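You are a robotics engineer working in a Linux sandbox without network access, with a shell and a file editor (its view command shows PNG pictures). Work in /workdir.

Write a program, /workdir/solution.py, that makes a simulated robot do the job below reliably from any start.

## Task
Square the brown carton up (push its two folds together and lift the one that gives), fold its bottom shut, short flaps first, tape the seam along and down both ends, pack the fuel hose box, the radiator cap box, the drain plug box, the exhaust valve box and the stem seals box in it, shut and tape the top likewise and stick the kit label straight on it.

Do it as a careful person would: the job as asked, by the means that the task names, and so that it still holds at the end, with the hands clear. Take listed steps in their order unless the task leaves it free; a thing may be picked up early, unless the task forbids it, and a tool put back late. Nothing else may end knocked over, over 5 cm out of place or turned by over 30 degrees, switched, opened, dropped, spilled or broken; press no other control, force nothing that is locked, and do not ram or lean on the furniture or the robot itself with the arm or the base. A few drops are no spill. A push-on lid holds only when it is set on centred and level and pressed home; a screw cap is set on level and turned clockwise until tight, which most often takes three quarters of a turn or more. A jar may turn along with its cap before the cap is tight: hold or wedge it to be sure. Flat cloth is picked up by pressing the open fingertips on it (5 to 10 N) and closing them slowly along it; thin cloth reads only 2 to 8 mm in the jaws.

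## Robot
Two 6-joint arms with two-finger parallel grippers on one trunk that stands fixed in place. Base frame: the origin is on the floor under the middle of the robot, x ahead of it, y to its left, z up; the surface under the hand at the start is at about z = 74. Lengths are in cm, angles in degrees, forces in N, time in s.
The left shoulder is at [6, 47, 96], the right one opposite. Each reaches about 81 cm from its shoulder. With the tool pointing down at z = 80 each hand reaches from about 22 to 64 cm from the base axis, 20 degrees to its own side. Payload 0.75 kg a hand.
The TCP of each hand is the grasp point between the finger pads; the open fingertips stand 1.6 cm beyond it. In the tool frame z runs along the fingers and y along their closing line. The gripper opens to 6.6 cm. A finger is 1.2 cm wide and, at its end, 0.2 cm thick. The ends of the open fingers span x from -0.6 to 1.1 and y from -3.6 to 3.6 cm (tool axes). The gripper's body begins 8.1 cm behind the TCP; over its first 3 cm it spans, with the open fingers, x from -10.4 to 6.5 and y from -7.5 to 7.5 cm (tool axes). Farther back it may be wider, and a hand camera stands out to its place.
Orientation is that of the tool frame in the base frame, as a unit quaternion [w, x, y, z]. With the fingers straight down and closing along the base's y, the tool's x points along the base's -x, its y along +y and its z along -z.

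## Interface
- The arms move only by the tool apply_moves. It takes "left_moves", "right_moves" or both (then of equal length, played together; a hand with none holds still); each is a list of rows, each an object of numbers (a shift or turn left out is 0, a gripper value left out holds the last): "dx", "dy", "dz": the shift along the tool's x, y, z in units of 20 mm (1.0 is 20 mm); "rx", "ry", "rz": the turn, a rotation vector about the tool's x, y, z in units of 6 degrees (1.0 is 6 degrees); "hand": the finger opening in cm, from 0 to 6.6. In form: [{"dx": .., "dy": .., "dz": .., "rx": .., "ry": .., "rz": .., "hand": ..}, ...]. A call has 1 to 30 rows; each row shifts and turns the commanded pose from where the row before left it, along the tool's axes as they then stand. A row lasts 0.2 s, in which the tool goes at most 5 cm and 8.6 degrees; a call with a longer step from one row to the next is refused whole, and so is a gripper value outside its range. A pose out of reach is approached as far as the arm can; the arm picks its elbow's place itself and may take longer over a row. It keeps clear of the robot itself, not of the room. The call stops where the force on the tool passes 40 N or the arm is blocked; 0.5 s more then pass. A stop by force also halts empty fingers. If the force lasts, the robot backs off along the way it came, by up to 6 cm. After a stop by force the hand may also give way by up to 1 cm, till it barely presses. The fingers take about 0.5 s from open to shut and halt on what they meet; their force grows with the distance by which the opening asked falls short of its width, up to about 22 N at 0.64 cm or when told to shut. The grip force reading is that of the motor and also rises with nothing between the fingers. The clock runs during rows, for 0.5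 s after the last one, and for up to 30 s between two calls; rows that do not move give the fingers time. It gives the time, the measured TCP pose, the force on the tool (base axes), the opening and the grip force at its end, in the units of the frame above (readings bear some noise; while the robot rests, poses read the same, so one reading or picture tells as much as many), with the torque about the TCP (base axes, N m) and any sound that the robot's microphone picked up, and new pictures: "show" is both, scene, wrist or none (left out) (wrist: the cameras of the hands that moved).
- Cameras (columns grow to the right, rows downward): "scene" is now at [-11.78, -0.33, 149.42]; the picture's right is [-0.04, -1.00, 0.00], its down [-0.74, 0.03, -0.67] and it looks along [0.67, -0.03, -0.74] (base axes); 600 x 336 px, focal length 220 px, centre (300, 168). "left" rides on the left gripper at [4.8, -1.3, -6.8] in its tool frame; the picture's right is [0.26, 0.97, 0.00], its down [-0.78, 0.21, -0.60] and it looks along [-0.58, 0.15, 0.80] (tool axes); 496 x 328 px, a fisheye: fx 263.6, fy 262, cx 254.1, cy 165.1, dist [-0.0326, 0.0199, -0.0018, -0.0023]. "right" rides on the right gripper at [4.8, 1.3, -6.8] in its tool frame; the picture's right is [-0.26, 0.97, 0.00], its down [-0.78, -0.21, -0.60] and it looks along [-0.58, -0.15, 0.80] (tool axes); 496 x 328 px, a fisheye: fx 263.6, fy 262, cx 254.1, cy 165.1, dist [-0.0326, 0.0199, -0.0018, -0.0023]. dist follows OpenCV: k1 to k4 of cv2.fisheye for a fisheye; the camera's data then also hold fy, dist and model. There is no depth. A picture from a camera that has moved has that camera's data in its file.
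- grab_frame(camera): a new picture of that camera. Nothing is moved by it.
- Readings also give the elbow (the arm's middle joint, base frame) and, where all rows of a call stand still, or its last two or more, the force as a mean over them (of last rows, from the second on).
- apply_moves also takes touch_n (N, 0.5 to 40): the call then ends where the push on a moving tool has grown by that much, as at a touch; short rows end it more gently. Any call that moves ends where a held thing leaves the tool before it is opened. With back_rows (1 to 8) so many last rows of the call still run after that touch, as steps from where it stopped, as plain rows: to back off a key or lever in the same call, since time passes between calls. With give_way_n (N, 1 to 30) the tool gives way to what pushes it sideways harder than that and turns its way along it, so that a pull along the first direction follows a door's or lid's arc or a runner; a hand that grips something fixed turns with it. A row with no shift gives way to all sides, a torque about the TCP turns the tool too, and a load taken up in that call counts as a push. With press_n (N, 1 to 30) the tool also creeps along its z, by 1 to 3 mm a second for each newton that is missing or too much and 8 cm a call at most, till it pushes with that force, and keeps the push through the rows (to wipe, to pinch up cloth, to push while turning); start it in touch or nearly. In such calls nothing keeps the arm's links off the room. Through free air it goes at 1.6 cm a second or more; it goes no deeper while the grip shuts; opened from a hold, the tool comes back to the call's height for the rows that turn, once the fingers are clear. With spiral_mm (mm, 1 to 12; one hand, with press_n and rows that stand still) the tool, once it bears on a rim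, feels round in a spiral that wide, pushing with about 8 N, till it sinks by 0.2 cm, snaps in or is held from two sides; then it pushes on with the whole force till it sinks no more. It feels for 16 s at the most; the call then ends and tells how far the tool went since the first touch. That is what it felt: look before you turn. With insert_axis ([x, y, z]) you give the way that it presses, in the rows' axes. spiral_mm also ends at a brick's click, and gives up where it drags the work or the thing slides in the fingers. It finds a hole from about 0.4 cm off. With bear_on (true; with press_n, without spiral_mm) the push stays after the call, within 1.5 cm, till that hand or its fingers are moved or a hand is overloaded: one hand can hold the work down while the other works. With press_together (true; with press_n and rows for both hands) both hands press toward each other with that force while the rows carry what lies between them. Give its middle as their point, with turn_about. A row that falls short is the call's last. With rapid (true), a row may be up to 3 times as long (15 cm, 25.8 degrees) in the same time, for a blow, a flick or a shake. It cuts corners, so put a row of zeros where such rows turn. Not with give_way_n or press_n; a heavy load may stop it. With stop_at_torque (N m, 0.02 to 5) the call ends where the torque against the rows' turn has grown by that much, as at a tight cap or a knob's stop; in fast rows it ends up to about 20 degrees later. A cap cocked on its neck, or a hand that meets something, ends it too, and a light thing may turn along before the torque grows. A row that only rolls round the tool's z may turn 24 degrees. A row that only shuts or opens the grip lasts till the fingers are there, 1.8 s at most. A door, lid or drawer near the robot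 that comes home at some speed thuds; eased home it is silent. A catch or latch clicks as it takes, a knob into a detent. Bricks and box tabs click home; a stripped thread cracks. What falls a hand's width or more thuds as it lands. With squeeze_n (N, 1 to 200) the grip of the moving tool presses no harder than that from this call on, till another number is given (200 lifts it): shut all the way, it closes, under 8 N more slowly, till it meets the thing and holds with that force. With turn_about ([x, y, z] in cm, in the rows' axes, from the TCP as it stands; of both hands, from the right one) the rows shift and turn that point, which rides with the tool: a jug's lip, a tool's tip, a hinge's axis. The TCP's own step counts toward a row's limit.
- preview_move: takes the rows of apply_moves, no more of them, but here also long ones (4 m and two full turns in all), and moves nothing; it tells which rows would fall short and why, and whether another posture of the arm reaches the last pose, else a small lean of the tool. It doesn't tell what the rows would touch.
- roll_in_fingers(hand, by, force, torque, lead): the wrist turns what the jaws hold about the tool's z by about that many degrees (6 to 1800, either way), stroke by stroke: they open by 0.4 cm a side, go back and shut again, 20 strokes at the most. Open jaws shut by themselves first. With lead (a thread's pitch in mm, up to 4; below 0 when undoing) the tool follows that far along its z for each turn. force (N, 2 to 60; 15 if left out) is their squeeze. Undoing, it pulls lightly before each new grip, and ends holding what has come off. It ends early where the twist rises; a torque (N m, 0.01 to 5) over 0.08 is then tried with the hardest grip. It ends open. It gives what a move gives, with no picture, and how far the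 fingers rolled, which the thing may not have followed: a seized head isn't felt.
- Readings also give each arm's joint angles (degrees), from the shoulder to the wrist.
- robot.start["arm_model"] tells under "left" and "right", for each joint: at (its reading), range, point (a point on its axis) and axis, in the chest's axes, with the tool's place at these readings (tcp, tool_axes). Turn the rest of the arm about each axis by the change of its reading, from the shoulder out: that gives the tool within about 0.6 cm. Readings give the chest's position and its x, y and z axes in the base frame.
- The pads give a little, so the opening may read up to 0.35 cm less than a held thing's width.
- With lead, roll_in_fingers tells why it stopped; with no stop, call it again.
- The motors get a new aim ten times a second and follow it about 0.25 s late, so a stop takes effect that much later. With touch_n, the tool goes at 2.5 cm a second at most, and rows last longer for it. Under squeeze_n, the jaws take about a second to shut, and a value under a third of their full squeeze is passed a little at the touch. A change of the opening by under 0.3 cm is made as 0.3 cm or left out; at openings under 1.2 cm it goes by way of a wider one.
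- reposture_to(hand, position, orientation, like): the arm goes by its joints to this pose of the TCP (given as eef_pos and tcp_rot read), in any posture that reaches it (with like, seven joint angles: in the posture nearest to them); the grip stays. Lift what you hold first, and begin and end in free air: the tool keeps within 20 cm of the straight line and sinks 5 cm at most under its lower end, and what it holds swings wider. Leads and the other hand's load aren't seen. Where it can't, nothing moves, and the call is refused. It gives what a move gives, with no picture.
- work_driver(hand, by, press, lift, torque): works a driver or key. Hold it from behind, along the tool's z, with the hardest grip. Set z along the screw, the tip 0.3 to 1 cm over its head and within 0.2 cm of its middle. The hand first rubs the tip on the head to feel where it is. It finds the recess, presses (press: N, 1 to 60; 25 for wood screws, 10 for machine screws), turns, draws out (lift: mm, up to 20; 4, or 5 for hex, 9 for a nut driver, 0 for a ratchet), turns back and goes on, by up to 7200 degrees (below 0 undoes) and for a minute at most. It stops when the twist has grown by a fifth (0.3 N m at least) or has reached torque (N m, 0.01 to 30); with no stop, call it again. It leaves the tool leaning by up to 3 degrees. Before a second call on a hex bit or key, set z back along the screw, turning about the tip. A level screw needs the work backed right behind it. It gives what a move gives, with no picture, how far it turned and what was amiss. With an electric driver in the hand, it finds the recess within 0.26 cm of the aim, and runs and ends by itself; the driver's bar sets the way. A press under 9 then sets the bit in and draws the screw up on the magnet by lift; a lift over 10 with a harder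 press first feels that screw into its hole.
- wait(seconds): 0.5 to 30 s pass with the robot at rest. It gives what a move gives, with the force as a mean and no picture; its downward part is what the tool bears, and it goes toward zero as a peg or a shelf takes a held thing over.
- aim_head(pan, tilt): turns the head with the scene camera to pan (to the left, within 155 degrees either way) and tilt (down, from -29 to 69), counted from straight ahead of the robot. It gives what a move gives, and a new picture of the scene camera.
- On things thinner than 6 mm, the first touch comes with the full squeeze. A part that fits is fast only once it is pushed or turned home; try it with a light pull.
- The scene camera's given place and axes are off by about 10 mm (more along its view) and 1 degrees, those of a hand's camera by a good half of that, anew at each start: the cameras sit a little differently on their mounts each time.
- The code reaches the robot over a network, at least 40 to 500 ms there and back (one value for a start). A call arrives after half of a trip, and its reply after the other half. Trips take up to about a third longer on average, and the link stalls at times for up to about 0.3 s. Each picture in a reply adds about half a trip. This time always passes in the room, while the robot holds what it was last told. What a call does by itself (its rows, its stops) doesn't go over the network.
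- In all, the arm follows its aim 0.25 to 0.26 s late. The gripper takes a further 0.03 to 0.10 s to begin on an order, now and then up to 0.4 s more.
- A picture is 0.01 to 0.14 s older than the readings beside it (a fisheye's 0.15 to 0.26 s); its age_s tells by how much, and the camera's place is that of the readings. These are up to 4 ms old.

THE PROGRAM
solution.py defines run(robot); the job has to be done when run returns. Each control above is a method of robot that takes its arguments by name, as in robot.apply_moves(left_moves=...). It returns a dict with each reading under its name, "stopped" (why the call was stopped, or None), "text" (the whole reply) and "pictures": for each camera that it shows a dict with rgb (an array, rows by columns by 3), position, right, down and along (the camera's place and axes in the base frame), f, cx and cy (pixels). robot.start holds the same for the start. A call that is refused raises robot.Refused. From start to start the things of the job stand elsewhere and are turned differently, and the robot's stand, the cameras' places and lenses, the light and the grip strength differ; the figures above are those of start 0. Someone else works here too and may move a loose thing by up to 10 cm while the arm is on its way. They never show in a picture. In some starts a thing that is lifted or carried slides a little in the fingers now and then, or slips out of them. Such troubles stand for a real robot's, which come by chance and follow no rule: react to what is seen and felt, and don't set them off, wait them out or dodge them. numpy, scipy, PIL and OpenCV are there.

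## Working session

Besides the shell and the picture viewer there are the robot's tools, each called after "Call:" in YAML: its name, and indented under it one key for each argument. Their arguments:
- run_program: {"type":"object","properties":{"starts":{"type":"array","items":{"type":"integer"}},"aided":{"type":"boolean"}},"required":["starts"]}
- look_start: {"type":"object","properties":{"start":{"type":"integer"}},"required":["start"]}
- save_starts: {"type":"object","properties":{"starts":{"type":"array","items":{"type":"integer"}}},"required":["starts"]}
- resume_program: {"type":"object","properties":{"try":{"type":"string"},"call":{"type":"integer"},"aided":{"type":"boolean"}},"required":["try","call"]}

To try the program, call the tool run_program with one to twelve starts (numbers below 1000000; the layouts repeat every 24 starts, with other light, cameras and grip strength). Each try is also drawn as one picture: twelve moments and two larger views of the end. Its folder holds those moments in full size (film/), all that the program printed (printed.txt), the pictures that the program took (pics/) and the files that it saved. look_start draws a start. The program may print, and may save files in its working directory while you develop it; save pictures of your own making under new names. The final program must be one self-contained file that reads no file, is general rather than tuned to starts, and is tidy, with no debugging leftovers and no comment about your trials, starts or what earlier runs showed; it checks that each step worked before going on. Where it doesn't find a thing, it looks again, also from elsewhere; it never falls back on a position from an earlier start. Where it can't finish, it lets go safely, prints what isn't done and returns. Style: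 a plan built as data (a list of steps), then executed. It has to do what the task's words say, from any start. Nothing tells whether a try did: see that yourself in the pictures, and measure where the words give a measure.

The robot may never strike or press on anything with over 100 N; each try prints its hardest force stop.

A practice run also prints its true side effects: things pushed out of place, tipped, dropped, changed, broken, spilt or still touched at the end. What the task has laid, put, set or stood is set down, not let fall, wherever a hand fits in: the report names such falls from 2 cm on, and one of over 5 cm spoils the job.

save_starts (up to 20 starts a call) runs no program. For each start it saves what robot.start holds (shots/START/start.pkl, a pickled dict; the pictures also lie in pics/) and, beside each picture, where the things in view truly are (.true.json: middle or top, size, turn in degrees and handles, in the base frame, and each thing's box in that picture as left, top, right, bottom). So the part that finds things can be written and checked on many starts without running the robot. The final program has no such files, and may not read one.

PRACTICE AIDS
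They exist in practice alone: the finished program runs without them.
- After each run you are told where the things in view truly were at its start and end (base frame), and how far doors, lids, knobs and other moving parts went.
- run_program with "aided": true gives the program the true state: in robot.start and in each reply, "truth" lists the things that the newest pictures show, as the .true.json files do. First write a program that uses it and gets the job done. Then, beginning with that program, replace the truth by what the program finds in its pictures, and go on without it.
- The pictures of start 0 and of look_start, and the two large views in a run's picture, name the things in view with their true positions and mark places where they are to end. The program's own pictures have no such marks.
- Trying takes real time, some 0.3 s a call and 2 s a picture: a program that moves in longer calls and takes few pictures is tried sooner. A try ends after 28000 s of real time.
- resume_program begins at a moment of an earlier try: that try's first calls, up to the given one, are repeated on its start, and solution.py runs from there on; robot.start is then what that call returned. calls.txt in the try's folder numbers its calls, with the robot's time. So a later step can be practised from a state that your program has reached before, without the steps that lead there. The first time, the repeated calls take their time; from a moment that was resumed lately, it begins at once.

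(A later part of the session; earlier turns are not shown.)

```bash
cd /workdir && sed -n 520,760p src/steps.py; cat src/dbg.py
```

```text
    rig.move({'left': swing('left', rig.aim['left'], deck(job.carton) @ (grip + vec(0, -14, 14)))}, grip={'left': 4})
    here = deck(job.approach(lambda carton: {'left': deck(carton) @ (grip + vec(0, -10, 3))}))
    if quarter == 0:
        steady = here @ tip_at([5, 6.5, 0], leaning(-Y, 30))
        rig.move({'right': [steady + 9 * Z, steady + 3 * Z]}, grip={'right': OPEN})
        rig.press(lambda depth: {'right': steady + -depth * Z}, 1, 3, 1.8)
    rig.move({'left': [here @ (grip + -5 * Y), here @ grip]}, speed=5)
    rig.grip({'left': 0}, squeeze_n=200)
    rig.move({'right': [rig.aim['right'] + 8 * Z, READY['right']]})
    require(holds_card(rig, 'left'), 'the top flap was missed')
    way = []
    for angle in range(0, 91, 10):
        pose = here.toward(job.bench, angle / 90) @ Pose(R=rot(X, -angle))
        pose.p[2] = TABLE + REST_HEIGHTS[quarter] * cos(angle) + REST_HEIGHTS[quarter + 1] * sin(angle)
        way.append(pose @ Pose(DECK * Z) @ grip)
    job.outcomes = [job.carton.carried(way[-1] @ (here @ grip).inv())]
    job.outcomes[0].flaps['back', 'top'] = 18
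    rig.move({'left': [pose + Z for pose in way] + way[-1:]}, speed=8, spin=25)
    rig.grip({'left': 4})
    rig.move({'left': [way[-1].back(8), way[-1].back(8) + 14 * Y]})
    require(quarters(job.see_carton()) > quarter, 'the carton did not roll over')


def spreading(hand, kind, angle, off):
    """The open jaws astride a flap, the inner finger this far off its inner face."""
    out = OUTWARD[hand, kind]
    R = rot(X, -15) @ frame(-Z, x=Y) if kind == 'short' else frame(-Z - 0.25 * out, x=X)
    return tip_at(on_flap(hand, kind, angle, 6.3, -off) + OPEN / 2 * R[:, 1] * np.sign(R[:, 1] @ out), R)


def spread_flaps(job, kind):
    rig = job.rig
    for last in (-70, -85, None):
        first = max(job.carton.upper(kind))
        if first < -17:
            return
        require(last, f'the {kind} flaps do not stay spread')
        top = deck(job.approach(lambda carton: {hand: deck(carton) @ spreading(hand, kind, first, 2.5) + 7 * Z for hand in HANDS}, grip=both(OPEN)))
        job.outcomes = [job.carton.folded(dict.fromkeys(PAIRS[kind], -29))]
        rig.move({hand: [top @ spreading(hand, kind, first, 2.5)] + [top @ spreading(hand, kind, angle, 0) for angle in np.linspace(first, last, 4)]
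                  for hand in HANDS}, speed=8)
        rig.move({hand: [top @ spreading(hand, kind, -30, 2), top @ spreading(hand, kind, -10, 2) + 7 * Z, READY[hand]] for hand in HANDS})
        job.see_carton()


def pack(job, name):
    rig = job.rig
    x, floor, lean = PACKING[name]
    _, width, height = BOXES[name]
    grip = take_box(job, name)
    del job.boxes[name]
    rig.move({'left': rig.aim['left'] + 14 * Z})
    top = deck(job.see_carton())
    place = top @ Pose([x, 1, floor + height / 2 - 9.5], rot(Z, 90 * np.sign(grip.R[0, 0])))
    at = (place.turned(top.R[:, 1], -lean) + width / 2 * sin(abs(lean)) * Z) @ grip
    over = at + (top.p[2] + 15 - at.p[2]) * Z
    rig.move({'left': swing('left', rig.aim['left'], over)})
    rig.move({'left': at + 3 * Z}, speed=10)
    rig.lower('left', at, 1)
    require(abs(rig.opening('left') - width) < 0.6, f'the {name} slipped out of the hand')
    rig.grip({'left': min(OPEN, width + 1)})
    rig.move({'left': [at.back(4), over]}, speed=10)
    rig.grip({'left': OPEN})
    require(job.eyes.box(name, place, 0.65), f'the {name} is not seen in the carton')
    rig.move({'left': swing('left', over, READY['left'])})


LABEL_SPOT = Pose([0, 4.4, 0], rot(Z, 90))


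def label_grip(pitch):
    """The hand on the label's free end; the label's axes: origin in its middle, y away from that end."""
    return tip_at([0, -4.1, 0], rot(X, -pitch) @ rot(Z, 15) @ frame(Y, x=-X))


def take_label(job):
    rig = job.rig
    rig.move({'right': PARKED['right']}, speed=22, grip={'right': OPEN})
    job.see_label()
    rig.anchor('right', job.label @ (label_grip(20) + vec(0, -4, 12)), np.zeros(6))
    rig.move({'right': job.label @ (label_grip(36) + vec(0, -4, 3))}, speed=6)
    job.label = job.eyes.near_label(job.label)
    rig.grip({'right': 3.5})
    rig.move({'right': [job.label @ (label_grip(36) + vec(0, back, 1.2)) for back in (-4, -0.5)]}, speed=4)
    rig.grip({'right': 0}, squeeze_n=200)
    rig.move({'right': job.label @ (label_grip(15) + vec(0, 2, 14))}, speed=5)


def lay_label(job):
    rig = job.rig
    spot = deck(job.see_carton()) @ LABEL_SPOT
    way = [rig.aim['right'].toward(spot @ (label_grip(25) + 11 * Z), share) for share in np.linspace(0, 1, 7)]
    rig.move({'right': way})
    seen = job.eyes.held_label(spot)
    rig.move({'right': [spot @ seen.inv() @ spot @ (label_grip(25) + z * Z) for z in (10, 3.5)]}, speed=4)
    job.eyes.held_label(spot)
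    rig.grip({'right': 1.5})
    rig.move({'right': rig.aim['right'] + -4 * spot.R[:, 1]}, speed=3)
    rig.move({'right': way[::-1]})
    rig.anchor('right', READY['right'])


def press_label(job):
    rig = job.rig
    top = deck(job.see_carton())
    label = job.eyes.laid_label(top @ LABEL_SPOT)
    for y in (0, -3.8, 3.8):
        at = tip_at(label @ (y * Y), top.R @ frame(-Z, x=X))
        rig.move({'right': at + 3 * Z}, grip={'right': 3.5})
        rig.press(lambda depth: {'right': at + -depth * Z}, 1, 3, 1.3)
        rig.move({'right': at + 3 * Z})
    rig.move({'right': [rig.aim['right'] + 5 * Z, READY['right']]})
    spot = deck(job.see_carton()) @ LABEL_SPOT
    require(job.eyes.laid_label(spot).gap(spot)[1] < 6, 'the label is askew')


def look_for_boxes(job):
    rig = job.rig
    above = rig.aim['left'] + max(0, 90 - rig.aim['left'].p[2]) * Z
    rig.move({'left': [above] + swing('left', above, PARKED['left'])}, speed=22, grip={'left': OPEN})
    job.see_boxes()


def on_flat(ground, height):
    return {hand: ground @ tip_at([0, 14 * s, height + 1.35 - 0.15 * s], leaning(-s * Y, 18)) for hand, s in SIDE.items()}


def at_folds(ground, tilt, angle, push):
    """The left hand stopping one fold of the flat carton, the right one pushing the other, raised to this angle."""
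    lean, height = (np.interp(angle, (20, 55, 88), stages) for stages in ((10, 25, 49), (0.15, 0.8, 1.8)))
    fold = vec(0, push - 3.5 - WIDTH * cos(angle), WIDTH * sin(angle) + np.interp(angle, (0, 50, 80), (0.45, 0, -1.2)))
    return {'left': ground @ tip_at([0, 21.6, height], leaning(-Y, lean)),
            'right': ground @ tip_at(fold, leaning(Y, np.interp(angle, (60, 95), (tilt, 48))))}


def on_back_flap(hinge, rise, pitch):
    return hinge @ Pose(6.8 * vec(-cos(rise), 0, sin(rise)), frame(rot(Y, pitch) @ rot(Z, -35) @ X, x=Y))


def back_hinge(carton):
    return Pose(carton.pose @ carton.flap('back', 'bottom')[0], footing(carton).R) @ Pose([0, 4.5, -0.2])


def holds_card(rig, hand):
    return 0.1 < rig.opening(hand) < 0.8


def push_long_flaps(job, hands, x):
    rig = job.rig
    first = min(job.carton.upper('long'))
    top = deck(job.carton) @ Pose(x * X)
    start = {hand: folding_long(hand, first, 4.5) for hand in hands}
    corner = {hand: top @ (start[hand] + (19 * SIDE[hand] - x) * X) for hand in hands}
    rig.move({hand: [corner[hand], top @ start[hand]] for hand in hands}, grip=dict.fromkeys(hands, 3))
    job.outcomes = [job.carton.folded({job.carton.long_wall(hand): 90 for hand in hands})]
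    rig.move({hand: [top @ folding_long(hand, angle) for angle in np.linspace(first, 90, 8)] for hand in hands}, speed=8)
    rig.press(lambda depth: {hand: top @ folding_long(hand, 90, -depth) for hand in hands}, 1, 3, 2)
    job.see_carton()


def fold_long_top_flaps(job):
    """The boxes leave no room to crease the left short flap, so it is held till the first long flap covers it."""
    rig, top = job.rig, deck(job.carton)
    if max(job.carton.upper('long')) > 35:
        return push_long_flaps(job, HANDS, 2)
    rig.move({'left': [top @ holding_short(*at) for at in [(-1, 8), (4, 6), (4.5, 0.5), (4.5, -2.2)]]}, speed=8)
    job.carton = job.carton.folded({'left': 92})
    push_long_flaps(job, ['right'], 3)
    rig.move({'left': [top @ holding_short(*at) for at in [(4.5, 2), (-6, 4)]]})
    push_long_flaps(job, ['left'], 2)


def hold_seam(job):
    rig, top = job.rig, deck(job.carton)
    rig.move({'left': [top @ folding_long('left', angle, 2) for angle in (90, 65, 40)] + [top @ astride_seam(-2.5, 8)]}, grip={'left': OPEN})
    rig.move({'left': [top @ astride_seam(*at) for at in [(-1.8, 4.5), (-0.4, 2.5), (0, 0.5)]]}, speed=6)
    rig.press(lambda depth: {'left': top @ astride_seam(0, -depth)}, 1, 3, 2.4)
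    rig.move({'right': [rig.aim['right'] + vec(0, -12, 10), READY['right']]})
    require(min(job.see_carton().upper('long')) > 70, 'the long flaps are not held shut')


def holds_gun(rig):
    return 1.6 < rig.opening('right') < 3.2


def withdraw(job):
    """After a trouble: puts down what the hands hold, takes them clear and looks at the carton anew."""
    rig = job.rig
    rig.rebase()
    if rig.load['right'] and holds_gun(rig):
        away = unit((rig.aim['right'].p - job.carton.pose.p) * (1, 1, 0))
        rig.move({'right': [rig.aim['right'] + (2 * away + 10 * Z), rolling(deck(job.carton), -5, 8, 0) @ job.hold + -14 * Y]}, speed=6)
        lay_gun_down(job)
    rig.load['right'] = 0
    rig.grip({hand: min(OPEN, rig.opening(hand) + 2) for hand in HANDS})
    clear = {hand: rig.aim[hand].back(5) + np.clip(102 - rig.aim[hand].back(5).p[2], 0, 10) * Z for hand in HANDS}
    rig.move(clear, speed=8)
    for hand in HANDS:
        if rig.joints(hand)[4] < 0:
            rig.anchor(hand, READY[hand])
        rig.move({hand: swing(hand, rig.aim[hand], READY[hand])})
    if job.carton:
        job.see_carton()


TAPING = [(hold_seam,), (take_gun,), (tape_seam,), (lay_gun_down,), (check_tape,)]
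PLAN = [('look over the table', [(survey,)]),
        ('open the flat carton', [(make_room,), (slide_flat,), (break_open,)]),
        ('square the carton up', [(stand_up,), (true_up,)]),
        ('shut and tape its bottom', [(turn_for_taping,), (fold_short_flaps, HANDS), (push_long_flaps, HANDS, 0), *TAPING]),
        ('turn it over', [(roll_over, 0), (roll_over, 1), (spread_flaps, 'long'), (spread_flaps, 'short')]),
        *[(f'pack the {name}', [(pack, name)]) for name in PACKING],
        ('shut and tape its top', [(turn_for_taping,), (fold_short_flaps, ['right']), (fold_long_top_flaps,), *TAPING]),
        ('stick the label on', [(take_label,), (lay_label,), (press_label,)])]
ATTEMPTS = 4


def carry_out(job, name, steps):
    """Runs the steps of one part of the plan, from the first again after a trouble; tells whether they got done."""
    troubles = Trouble, job.rig.robot.Refused
    for _ in range(ATTEMPTS):
        try:
            for action, *args in steps:
                action(job, *args)
            return True
        except troubles as trouble:
            print(f'Trouble trying to {name}: {trouble}.')
        try:
            withdraw(job)
        except troubles as trouble:
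            print(f'Trouble taking the hands clear: {trouble}.')
    return False


def run(robot):
    job = Job(robot)
    for number, (name, steps) in enumerate(PLAN):
        if not carry_out(job, name, steps):
            return print(f'Not done: {"; ".join(name for name, _ in PLAN[number:])}.')
    print('The job is done.')

from scipy.optimize import least_squares
import pickle, glob, os, sys, types, copy, traceback
np.set_printoptions(precision=1, suppress=True, linewidth=200)
KNOWN = ('stopped','text','clock','truth','pictures','chest position','chest axes','head pan, tilt','stops so far')
def rep(g, tag, hands=HANDS):
    print(tag, end=' ')
    for h in ([hands] if isinstance(hands,str) else hands):
        print(f'{h[0]} e', g.lag(h).round(1), 'F', g.force(h).round().astype(int), 'w%.1f' % g.opening(h), end='  ')
    print(g.heard, g.reply['stopped'] or '')
def truth(g):
    return {n.replace('brown carton ', ''): t for n, t in g.robot.truth.items()}
def snap(g, *cams):
    for c in cams or ('scene',): g.robot.grab_frame(camera=c)
def _key(r): return (r['clock'], tuple(r['left_eef_pos']), tuple(r['right_eef_pos']))
class Spy:
    def __init__(s, robot):
        s._r = robot; s.start = s.last = robot.start; s.Refused = robot.Refused; s.n = 0; s.job = None; s.step = 0
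        s.truth = {t['name']: t for t in robot.start.get('truth', [])}
    def __reduce__(s): return (int, ())
    def dump(s):
        with open('state3.pkl', 'ab') as f: pickle.dump((_key(s.last), s.n, s.step, s.truth, pickle.dumps(s.job)), f)
    def __getattr__(s, name):
        f = getattr(s._r, name)
        def call(**kw):
            was = s.last; r = f(**kw); s.n += 1
            if 'left_eef_pos' in r: s.last = r
            PICS.update(r.get('pictures') or {})
            if r.get('stopped'):
                print('   !! stop at call', s.n, r['stopped'][11:75])
                if 'blocked' in r['stopped']:
                    h = 'left' if 'left hand' in r['stopped'] else 'right'; n = int(re.search(r'row (\d+)', r['stopped'])[1])
                    if len(kw[h + '_moves']) < 30:
                        P = s.job.rig.sent[h]; L = [P.p]
                        for w in kw[h + '_moves'][::-1]: P = P @ Pose(2 * vec(w['dx'], w['dy'], w['dz']), turn_matrix(6 * vec(w['rx'], w['ry'], w['rz']))).inv(); L.insert(0, P.p)
                        print('     cmd', *L[max(0, n - 4):n + 1], 'was', was[h + '_eef_pos'], 'is', r[h + '_eef_pos'], r[h + '_force'], round(r['clock'] - was['clock'], 1))
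            if 'short' in r.get('text', ''): print('   !! short at call', s.n, [l[-110:] for l in r['text'].split('\n') if 'short' in l])
            new = {t['name']: t for t in r.get('truth', [])}
            if sum('carton' in n for n in new) >= 4: s.truth = {n: t for n, t in s.truth.items() if 'carton' not in n}
            s.truth.update(new)
            return r
        return call
def mark(job, name=''):
    spy = job.rig.robot; spy.dump(); print(f'@{spy.n} t{spy.last["clock"]:.0f} {name}')
def states(fn):
    with open(fn, 'rb') as f:
        while True:
            try: yield pickle.load(f)
            except EOFError: break
def picklable():
    m = types.ModuleType('sol'); m.__dict__.update(globals()); sys.modules['sol'] = m
    for v in list(globals().values()):
        if isinstance(v, type) and v.__module__ == Spy.__module__ and v is not Spy: v.__module__ = 'sol'
def run(robot):
    picklable()
    spy = Spy(robot); job = None
    if robot.start['clock'] > 0:
        k = _key(robot.start); best = None
        for fn in sorted(glob.glob('../*/state3.pkl'))[::-1][:400]:
            for e in states(fn):
                d = abs(e[0][0] - k[0]) * 0.01 + np.abs(np.array(e[0][1:]) - np.array(k[1:])).sum()
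                if best is None or d < best[0] - 1e-9: best = (d, e, fn)
            if best and best[0] < 1e-6: break
        print('resumed', best[0], best[1][1:3], best[2])
        _, spy.n, spy.step, spy.truth, blob = best[1]; job = pickle.loads(blob); job.rig.robot = spy
    spy.job = job = job or Job(spy)
    fails = {}
    def where(e): return ' '.join(f'{l.name}:{l.lineno}' for l in traceback.extract_tb(e.__traceback__) if l.name not in ('run', 'require', 'move', 'call', '_traced', '_traced2', '_command'))
    try:
        while spy.step < len(FLAT) and not FLAT[spy.step][0].startswith(UNTIL):
            name, first, action, *args = FLAT[spy.step]
            try: action(job, *args); spy.step += 1; mark(job, name)
            except (Trouble, spy.Refused) as e:
                print('TROUBLE', where(e), str(e)[:110]); fails[first] = fails.get(first, 0) + 1
                try: withdraw(job)
                except (Trouble, spy.Refused) as e: print('TROUBLE', where(e), str(e)[:110])
                spy.step = first; mark(job, 'withdrawn')
                if fails[first] >= TRIES: print('GAVE UP'); return
        extra(job); print('DONE')
    except Exception: print('CRASH', traceback.format_exc()[-900:])
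    finally: print('END call', spy.n, ' ' * 3000)
FLAT = []; TRIES = 2
for _i, (_, _steps) in enumerate(PLAN): FLAT += [(f'{_i} {s[0].__name__}' + ''.join(' ' + a for a in s[1:] if isinstance(a, str)), len(FLAT), *s) for s in _steps]

def true_carton(g):
    T = truth(g) if not isinstance(g, dict) else g
    sq = [T[w + ' wall']['now'] if w != 'back' else 180 - T['back wall']['now'] for w in WALLS if w + ' wall' in T]
    fl = {(w, e): T[f'{w} {e} flap']['now'] for w in WALLS for e in ENDS if f'{w} {e} flap' in T}
    c = Carton(Pose(), sq[0] if sq else 90, fl); A = []; B = []
    if 'brown carton' in T: A.append(c.wall('front')[0]); B.append(T['brown carton']['centre'])
    for w in WALLS:
        if w + ' wall' in T: A.append(c.wall(w)[0]); B.append(T[w + ' wall']['centre'])
    for (w, e) in fl:
        h, al, d, _ = c.flap(w, e); t = T[f'{w} {e} flap']
        A += [h, h + d * FLAP / 2]; B += [t['pivot'], t['centre']]
    if len(A) < 4: return None
    A = np.array(A); B = np.array(B)
    R = Rotation.align_vectors(B - B.mean(0), A - A.mean(0))[0].as_matrix()
    c.pose = Pose(B.mean(0) - R @ A.mean(0), R); c.res = np.abs(c.pose @ A - B).max(); c.seen = fl; c.sq_seen = bool(sq)
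    return c
def cstr(c):
    seen = getattr(c, 'seen', c.flaps)
    f = lambda e: ' '.join(f'{w[0]}{c.flaps[w, e]:.0f}' for w in WALLS if (w, e) in seen and abs(c.flaps[w, e]) > 2)
    return f'p {c.pose.p} yaw {heading(c.pose.R[:,0]):.0f} tilt {np.degrees(np.arccos(np.clip(c.pose.R[2,2],-1,1))):.0f} sq {c.square:.0f} B[{f("bottom")}] T[{f("top")}]'
def tr(g, *names):
    snap(g); T = truth(g); c = true_carton(g)
    s = cstr(c) if c else 'no carton'
    for n in names:
        if n in T: s += f' | {n[:8]} ' + ' '.join(str(v) for k, v in T[n].items() if k in ('centre', 'yaw', 'tilt'))
    print('     T:', s)
def true_gun(g, guess):
    t=truth(g).get('red tape gun')
    if not t: return None
    def f(x):
        P=Pose(guess.p+x[:3],turn_matrix(x[3:])@guess.R)
        m=-P.R[:,1]
        return np.r_[P@[5,14.1,0]-t['centre'],P@[3.3,23.4,0]-t['handles'][0],0.1*wrap(heading(m)-t['yaw'])*np.hypot(*m[:2]),0.1*(np.degrees(np.arccos(min(1,P.R[2,2])))-t['tilt']),x[3:]*0.002]
    x=least_squares(f,np.zeros(6)+.01).x
    return Pose(guess.p+x[:3],turn_matrix(x[3:])@guess.R)
def true_pose(g, name):
    t = truth(g).get(name)
    return t and Pose(t['centre'], rot(Z, t['yaw']))
def record(g, kind, arg, *cams):
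    pics = {c: g.robot.grab_frame(camera=c)['pictures'][c] for c in cams}
    who = [l.name for l in traceback.extract_stack()]; who = who[who.index('run') + 1]
    with open('rec.pkl', 'ab') as f:
        pickle.dump(dict(kind=kind, who=who, n=g.robot.n, arg=arg, pics=pics, truth=truth(g), reply={k: v for k, v in g.reply.items() if k not in ('pictures', 'truth')}), f)
def merged_carton(g, guess):
    c = true_carton(g); seen = dict.fromkeys(c.flaps, np.nan) | c.seen
    c = Carton(c.pose, c.square, seen).carried(Pose()); guess = min(np.atleast_1d(guess), key=lambda o: o.pose.gap(c.pose)[1])
    c.flaps = {k: guess.flaps[k] if np.isnan(v) else v for k, v in c.flaps.items()}
    return c
UNTIL = 'zzz'
def extra(job): pass
TRACE = {}
_move = Rig.move
LEANS = []
def _traced(s, paths, **k):
    try: return _traced2(s, paths, **k)
    finally:
        if LEANS and max(l for h, l in LEANS) > 25: print('   lean', max(LEANS, key=lambda e: e[1]), [f'{l.name}:{l.lineno}' for l in traceback.extract_stack()][-2], file=sys.__stdout__ if 'dry' in sys.argv[0] else None)
        LEANS.clear()
        if s.heard or max(max(np.linalg.norm(s.lag(h)), np.linalg.norm(s.force(h)) / 25) for h in paths) > 0.9: rep(s, '  ' + [f'{l.name}:{l.lineno}' for l in traceback.extract_stack() if l.name not in ('press', 'grip', 'approach', 'roll', 'lower', 'brace')][-2], list(paths))
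def _traced2(s, paths, **k):
    who = [l.name for l in traceback.extract_stack() if l.name in TRACE]
    if not who or k.get('rest'): return _move(s, paths, **k)
    every = TRACE[who[-1]]; paths = {h: p if isinstance(p, list) else [p] for h, p in paths.items()}
    for i in range(0, max(map(len, paths.values())), every):
        part = {h: p[i:i + every] for h, p in paths.items() if len(p) > i}
        ok = _move(s, part, **k); hd = s.heard; snap(s); c = true_carton(s)
        print(f'#{s.robot.n}', ' '.join(f'{h[0]}{s.lag(h).round(1)}' for h in part), hd, watch(s, c))
    return True
Rig.move = _traced
def watch(g, c):
    job = g.robot.job
    if g.load['right'] and hasattr(job, 'hold') and c:
        P = true_gun(g, g.pose('right') @ job.hold.inv()); Q = deck(c).inv() @ P
        return f'roller {Q.p} lean {heading((Q.R[2,1], Q.R[0,1])):.0f} c {c.pose.p[:2]} ' + cstr(c).split(' sq ')[1]
    return cstr(c) if c else ''
```

```bash
cd /workdir && cat src/eyes.py src/eyes_true.py src/carton.py
```

```text
# ---------------------------------------------------------------- seeing the things

CARDBOARD = Stuff(partial(tint, 34, 9, 0.26))
GUN_RED, PAPER = Stuff(partial(tint, 0, 9, 0.3), True), Stuff(partial(whiteness, 0.9), True)
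BOX_STUFF = {'fuel hose box': Stuff(partial(tint, 140, 25, 0.2)), 'radiator cap box': Stuff(partial(tint, 213, 15, 0.3)),
             'drain plug box': Stuff(partial(tint, 47, 5, 0.4)), 'stem seals box': Stuff(partial(tint, 3, 8, 0.3)),
             'exhaust valve box': Stuff(partial(whiteness, 1.1))}
LEVEL, CLOSE = (1.5, 1.5, 0.15, 0.3, 0.3, 8), (24, 12, 6, 3, 2, 2)
GUN = np.vstack([drum(3.75, 0.2, Pose([5.85, 10.6, 2.45])), block((2.05, 13.35, 2.55), Pose([3.3, 23.35, 0]))])
LABEL = block((7.6, 11.4, 0.05))


def box_shape(name):
    """What stands out from the table: of the white box only its top."""
    length, width, height = BOXES[name]
    return block((length, width, 0.1), Pose(height / 2 * Z)) if name == 'exhaust valve box' else block(BOXES[name])


class Eyes:
    """The three cameras, and what they show of the things."""

    def __init__(self, rig):
        self.rig = rig
        self.mount = dict.fromkeys(CAMERAS, Pose())
        self.grey = dict.fromkeys(CAMERAS, 1)

    def view(self, camera='scene'):
        picture = self.rig.robot.grab_frame(camera=camera)['pictures'][camera]
        pose = Pose(picture['position'], frame(picture['along'], x=picture['right'])) @ self.mount[camera]
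        return View(picture, self.rig.correction(camera) @ pose if camera in HANDS else pose, self.grey[camera])

    def calibrate(self, shots):
        """Finds the joints' zeros and the cameras' mounts from shots (camera, joints, view) of the flat carton."""
        for camera in CAMERAS:
            views = [view for name, _, view in shots if name == camera]
            rgb = np.vstack([view.at(grid((30, 60), (-35, 50), TABLE, 2)) for view in views])
            plain = rgb[np.ptp(rgb, axis=1) < 0.17 * rgb.max(1)]
            self.grey[camera] = np.median(plain[plain[:, 1] > 0.6 * np.percentile(plain[:, 1], 85)], axis=0)
            for view in views:
                view.rgb /= self.grey[camera]
        flat = lying(Pose(), 2).blocks()
        ground, _ = locate(shots[0][2], flat, CARDBOARD, grid((20, 60), (-25, 20), TABLE, 1.5), range(-40, 41, 5))

        def parts(values):
            return (ground @ slid(values), dict(zip(HANDS, values[3:15].reshape(2, 6))),
                    dict(zip(CAMERAS, map(nudge, values[15:].reshape(3, 6)))))

        def cameras(values, read=[view.pose for _, _, view in shots]):
            _, zero, mount = parts(values)
            return [(pose if q is None else pose_for(name, q + zero[name]) @ pose_for(name, q).inv() @ pose) @ mount[name]
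                    for (name, q, _), pose in zip(shots, read)]
        spread = [2, 2, 3] + 2 * [0.8, 0.5, 0.5, 2.5, 2.5, 3] + [1, 1, 1.5, 1, 1, 1] + 2 * [0.5, 0.5, 1, 0.4, 0.4, 0.4]
        values, match = fit([view for _, _, view in shots], lambda values: placed(parts(values)[0], flat), spread, CARDBOARD,
                            (25, 16, 10, 6, 4, 3, 2, 1.5, 1, 1), cameras)
        ground, self.rig.zero, self.mount = parts(values)
        self.match, self.values = match, values
        spots = grid((10, 80), (-50, 90), TABLE, 1)
        rgb = shots[0][2].at(spots).reshape(70, 140, 3)
        grey = ndimage.binary_opening((np.ptp(rgb, axis=-1) < 0.08 * rgb.max(-1)) & (rgb.min(-1) > 0.7), iterations=2)
        self.table = ConvexHull(spots[grey.ravel(), :2]).equations
        return lying(ground, 2)

    def carton(self, guesses):
        """The carton as it is, from guesses at it, the likeliest first."""
        view = self.view()

        def support(carton):
            return Outline(view, carton.blocks()).support(CARDBOARD)

        def refined(carton):
            spread = [2, 2, 5, 0.1 if carton.square < 10 else 4 if carton.square > 80 else 10] + 4 * [12 if carton.stands else 1]
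            return carton.varied(fit([view], lambda values: carton.varied(values).blocks(), spread, CARDBOARD)[0])
        options = []
        for rank, guess in enumerate(guesses):
            guess = guess.varied(np.zeros(8))
            here = Pose(guess.pose.p)
            there, _ = locate(view, placed(here.inv(), guess.blocks()), CARDBOARD, here @ grid((-12, 13), (-12, 13), 0, 1.2), range(-30, 31, 10))
            for carton in map(refined, (guess, Carton(there @ here.inv() @ guess.pose, guess.square, guess.flaps))):
                options.append((carton, support(carton) - 3 * (rank > 0)))
        carton = best(options)[0]
        for wall in WALLS * carton.stands:
            angles = [angle for angle in range(-48, 121, 8) if any(abs(angle - guess.flaps[wall, carton.end]) < 42 for guess in guesses)]
            other = max((carton.folded({wall: angle}) for angle in angles), key=support)
            if support(other) > support(carton) + 3:
                carton = refined(other)
        self.match = support(carton)
        self.view('left'), self.view('right')
        return carton

    def boxes(self, names):
        """The poses of these boxes on the table, if the head sees them all."""
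        view, found = self.view(), {}
        table = np.where(np.abs(view.rgb - 1).max(-1, keepdims=True) < 0.3, view.rgb, 1)
        view.rgb /= cv2.medianBlur((table * 128).astype(np.uint8), 41) / 128
        spots = grid((18, 76), (-30, 80), TABLE, 0.7)
        spots = spots[self.on_table(spots) > 0]
        for name in filter(names.__contains__, BOX_STUFF):
            size, colour = BOXES[name], BOX_STUFF[name].like
            stuff = Stuff(lambda rgb: 0.4 * np.minimum(colour(rgb), 1) + 0.6 * ramp(np.abs(rgb - 1).max(-1), 0.1, 0.25), True)
            near = spots + size[2] / 2 * Z
            near = near[view.at(near, cv2.blur(np.minimum(colour(view.rgb), 1), (15, 15))) > 0.06]
            guess, cover = locate(view, block(size), stuff, near, range(0, 180, 10))
            pose, match = find([view], block(size), stuff, guess, LEVEL)
            self.match = cover, match
            if match < 0.15:
                return None
            found[name] = pose
            spots = spots[(np.abs(pose.inv() @ spots) > np.divide(size, 2) + 1).any(1)]
        return found

    def box(self, name, guess, light=1):
        views = [self.view('left')]
        views[0].rgb /= light
        pose, self.match = best(find(views, box_shape(name), BOX_STUFF[name], guess.turned(Z, turn), LEVEL, CLOSE) for turn in (0, 30, -30, 90))
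        return pose if self.match > 0.3 else None

    def gun(self):
        view = self.view()
        guess, _ = locate(view, GUN, GUN_RED, grid((20, 62), (-52, -8), TABLE + 2.9, 1), range(120, 241, 5))
        pose, self.match = find([view], GUN, GUN_RED, guess, LEVEL)
        return pose if self.match > 0.3 else None

    def near_gun(self, guess):
        pose, self.match = find([self.view('right')], GUN, GUN_RED, guess, LEVEL, CLOSE)
        return pose if self.match > 0.3 else None

    def held_gun(self, hold):
        hand = self.rig.pose('right')
        views = [self.view('right'), self.view()]
        jaws, self.match = best(find(views, placed(hold.inv(), GUN), GUN_RED, hand @ Pose(R=rot(Y, droop)), (1, 0.3, 1, 2, 8, 2), CLOSE)
                                for droop in (0, 15, -15))
        return hold @ jaws.inv() @ hand

    def label(self):
        view = self.view()
        guess, _ = locate(view, LABEL, PAPER, grid((32, 76), (-62, -12), TABLE + 7.5, 0.7), range(-150, -29, 6))
        pose, self.match = find([view], LABEL, PAPER, guess, LEVEL)
        return pose if self.match > 0.4 else None

    def near_label(self, guess):
        pose, self.match = find([self.view('right')], LABEL, PAPER, guess, LEVEL, CLOSE)
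        return pose if self.match > 0.2 else None

    def held_label(self, spot):
        self.view(), self.view('right')
        return spot

    def laid_label(self, spot):
        view, yaw = self.view(), heading(spot.R[:, 0])
        guess, _ = locate(view, LABEL, PAPER, spot @ grid((-5, 5), (-7, 7), 0, 0.5), yaw + np.arange(-30, 31, 5))
        pose, self.match = find([view], LABEL, PAPER, guess, LEVEL)
        return pose if self.match > 0.4 else None

    def taped(self, camera, top, start, end):
        """The share of a stretch of the seam that is under tape; beyond the deck's ends the stretch runs down the walls."""
        run = np.arange(start, end, 0.25)
        x = np.clip(run, -LENGTH / 2 - CARD, LENGTH / 2 + CARD)
        points = np.column_stack([x, 0 * x, -np.abs(run - x)])[:, None] + np.outer(np.arange(-6, 6.1, 0.5), Y)
        rgb = cv2.blur(self.view(camera).at(top @ points), (1, 3))
        richness = 1 - rgb[..., 2] / (rgb[..., 0] + 0.01)
        bare = np.median(richness[:, [0, 1, 2, -3, -2, -1]], axis=0).max()
        return (richness[:, [11, 13]] > bare + 0.07).all(1).mean()

    def on_table(self, points):
        """How far inside the table's edge the points lie."""
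        return -(points[:, :2] @ self.table[:, :2].T + self.table[:, 2]).max(1)


RealEyes = Eyes
def cerr(c, t):
    if c.pose.gap(t.pose)[1] > 120:
        o = dict(zip(WALLS, WALLS[2:] + WALLS[:2])); c = Carton(c.pose @ Pose(R=rot(Z, 180)), c.square, {(o[w], e): a for (w, e), a in c.flaps.items()})
    d = np.r_[c.pose.p - t.pose.p, c.pose.gap(t.pose)[1], (c.square - t.square) * t.sq_seen, [c.flaps[w, t.end] - t.seen.get((w, t.end), c.flaps[w, t.end]) for w in WALLS]]
    if min(c.upper('long')) > 70: d[[6, 8]] = 0
    return d
def perr(P, T, per=180): return None if P is None or T is None else np.r_[P.p - T.p, wrap(heading(P.R[:, 0]) - heading(T.R[:, 0]), per)]
def judge(e, kind, a, res):
    g = e.rig; m = np.round(e.match, 2) if hasattr(e, 'match') else ''
    def say(name, P, T, tol=0.7):
        d = perr(P, T)
        if P is None or d is not None and (abs(d) > [tol, tol, tol, 6 * tol]).any(): print('   EYE', kind, name[:9], d, m)
    if kind == 'carton':
        t = true_carton(g)
        if t and res:
            d = cerr(res, t); print('     T:', cstr(t), f'EYE {d} {m}' if (abs(d) > [.7, .7, .7, 3, 4, 12, 12, 12, 12]).any() else '')
    if kind == 'taped': print('   taped', a[2], round(res, 2))
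    if kind == 'boxes':
        for n in a[0]: say(n, (res or {}).get(n), true_pose(g, n), 1.5)
    if kind == 'box': say(a[0], res, true_pose(g, a[0]))
    if kind in ('gun', 'near_gun'): say('', res, res and true_gun(g, res), 1)
    if kind in ('label', 'near_label', 'laid_label', 'held_label'): say('', res, true_pose(g, 'kit label'))
    if kind == 'laid_label': P = a[0].inv() @ true_pose(g, 'kit label'); print('label off', P.p, round(heading(P.R[:, 0])))
    if kind == 'held_gun':
        G = g.pose('right') @ res.inv(); P = true_gun(g, G); top = deck(true_carton(g)).inv()
        print('  gun at', top @ P.p, 'eye', top.R @ (G.p - P.p), 'hold', res.p, round(-heading(-res.R[1:, 2])), m)
def _watch(kind):
    f = getattr(Eyes, kind)
    def g(e, *a):
        if not isinstance(e.rig.robot, Spy) or PICS.get('busy'): return f(e, *a)
        PICS.clear(); PICS['busy'] = 1; res = None; arg = copy.deepcopy(a) if kind != 'calibrate' else None
        if kind == 'calibrate':
            raw = [(n, q, dict(f=v.focal[0], fy=v.focal[1], cx=v.centre[0] + .5, cy=v.centre[1] + .5, dist=v.dist, rgb=v.rgb.astype(np.uint8)), v.pose) for n, q, v in a[0]]
        try: res = f(e, *a)
        finally:
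            del PICS['busy']; who = [l.name for l in traceback.extract_stack()]; who = who[who.index('run') + 1]
            if kind == 'calibrate': arg = raw, e.grey, e.mount, e.rig.zero, e.table
            with open('rec.pkl', 'ab') as fh:
                pickle.dump(dict(kind=kind, who=who, n=e.rig.robot.n, args=arg, res=res, pics=dict(PICS), truth=truth(e.rig), reply={k: v for k, v in e.rig.reply.items() if k not in ('pictures', 'truth')}), fh)
        if e.rig.robot.truth:
            try:
                if kind == 'calibrate': print('cal %.2f' % e.match, res.pose.p - true_carton(e.rig).pose.p)
                judge(e, kind, a, res)
            except Exception as x: print('judge', x)
        return res
    setattr(Eyes, kind, g)
PICS = {}
for _k in list(vars(Eyes)):
    if _k[0] != '_' and _k not in ('view', 'on_table'): _watch(_k)


# ---------------------------------------------------------------- the carton

LENGTH, WIDTH, CARD, FLAP = 24.0, 17.0, 0.35, 8.6
WALLS = ('front', 'right', 'back', 'left')
PAIRS = {'long': ('front', 'back'), 'short': ('left', 'right')}
DECK = 5.08
HINGE_HEIGHT = {'front': DECK, 'back': DECK, 'right': 4.7, 'left': 4.7}
ENDS = {'bottom': -1, 'top': 1}


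class Carton:
    """Own axes: x toward the left wall, y from front to back, z from bottom to top; origin in the middle."""

    def __init__(self, pose, square=90.0, flaps=None):
        self.pose, self.square = pose, square
        self.flaps = {(wall, end): 0.0 for wall in WALLS for end in ENDS} | (flaps or {})

    def wall(self, name):
        """Own-axes middle, direction along, outward normal and length of a wall."""
        side = vec(-cos(self.square), sin(self.square), 0)
        middle, along, length = {'front': (-side * WIDTH / 2, X, LENGTH), 'back': (side * WIDTH / 2, -X, LENGTH),
                                 'left': (X * LENGTH / 2, side, WIDTH), 'right': (-X * LENGTH / 2, -side, WIDTH)}[name]
        out = vec(along[1], -along[0], 0)
        return middle + out * CARD / 2, along, out, length

    def flap(self, name, end):
        """Own-axes middle of the hinge, direction along it, direction to the free edge and length of a flap."""
        middle, along, out, length = self.wall(name)
        angle = self.flaps[name, end]
        return middle + Z * ENDS[end] * HINGE_HEIGHT[name], along, Z * ENDS[end] * cos(angle) - out * sin(angle), length - 0.45

    def blocks(self):
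        panels = []
        for name in WALLS:
            middle, along, out, length = self.wall(name)
            panels.append([middle, along * (length + 0.2) / 2, Z * HINGE_HEIGHT[name], out * CARD / 2])
            for end in ENDS:
                hinge, _, way, breadth = self.flap(name, end)
                face = out * way[2] - Z * (way @ out)
                panels.append([hinge + way * FLAP / 2, along * breadth / 2, way * FLAP / 2, face * CARD / 2])
        return placed(self.pose, np.array(panels))

    @property
    def end(self):
        """The end that is up."""
        return 'top' if self.pose.R[2, 2] > 0 else 'bottom'

    @property
    def stands(self):
        return bool(abs(self.pose.R[2, 2]) > 0.7)

    def upper(self, kind):
        return [self.flaps[wall, self.end] for wall in PAIRS[kind]]

    def long_wall(self, hand):
        """The long wall on this hand's side."""
        return 'front' if (hand == 'left') == (self.end == 'top') else 'back'

    def folded(self, angles):
        return Carton(self.pose, self.square, self.flaps | {(wall, self.end): angle for wall, angle in angles.items()})

    def varied(self, values):
        """The carton slid, turned, skewed and with its upper flaps folded by these values, resting on the table."""
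        carton = self.folded({wall: self.flaps[wall, self.end] + more for wall, more in zip(WALLS, values[4:])})
        carton.pose, carton.square = self.pose.turned(Z, values[2]) + (*values[:2], 0), self.square + values[3]
        heights = carton.blocks()[:, :, 2]
        carton.pose.p[2] += TABLE - min(heights[:, 0] - np.abs(heights[:, 1:]).sum(1))
        return carton

    def carried(self, motion):
        """The carton after a rigid motion; opposite walls are alike, so the left one is kept on the left."""
        pose = motion @ self.pose
        if pose.R[:, 0] @ vec(-1, 1, 0) > -0.1:
            return Carton(pose, self.square, self.flaps)
        opposite = dict(zip(WALLS, WALLS[2:] + WALLS[:2]))
        return Carton(pose @ Pose(R=rot(Z, 180)), self.square, {(opposite[wall], end): angle for (wall, end), angle in self.flaps.items()})
```

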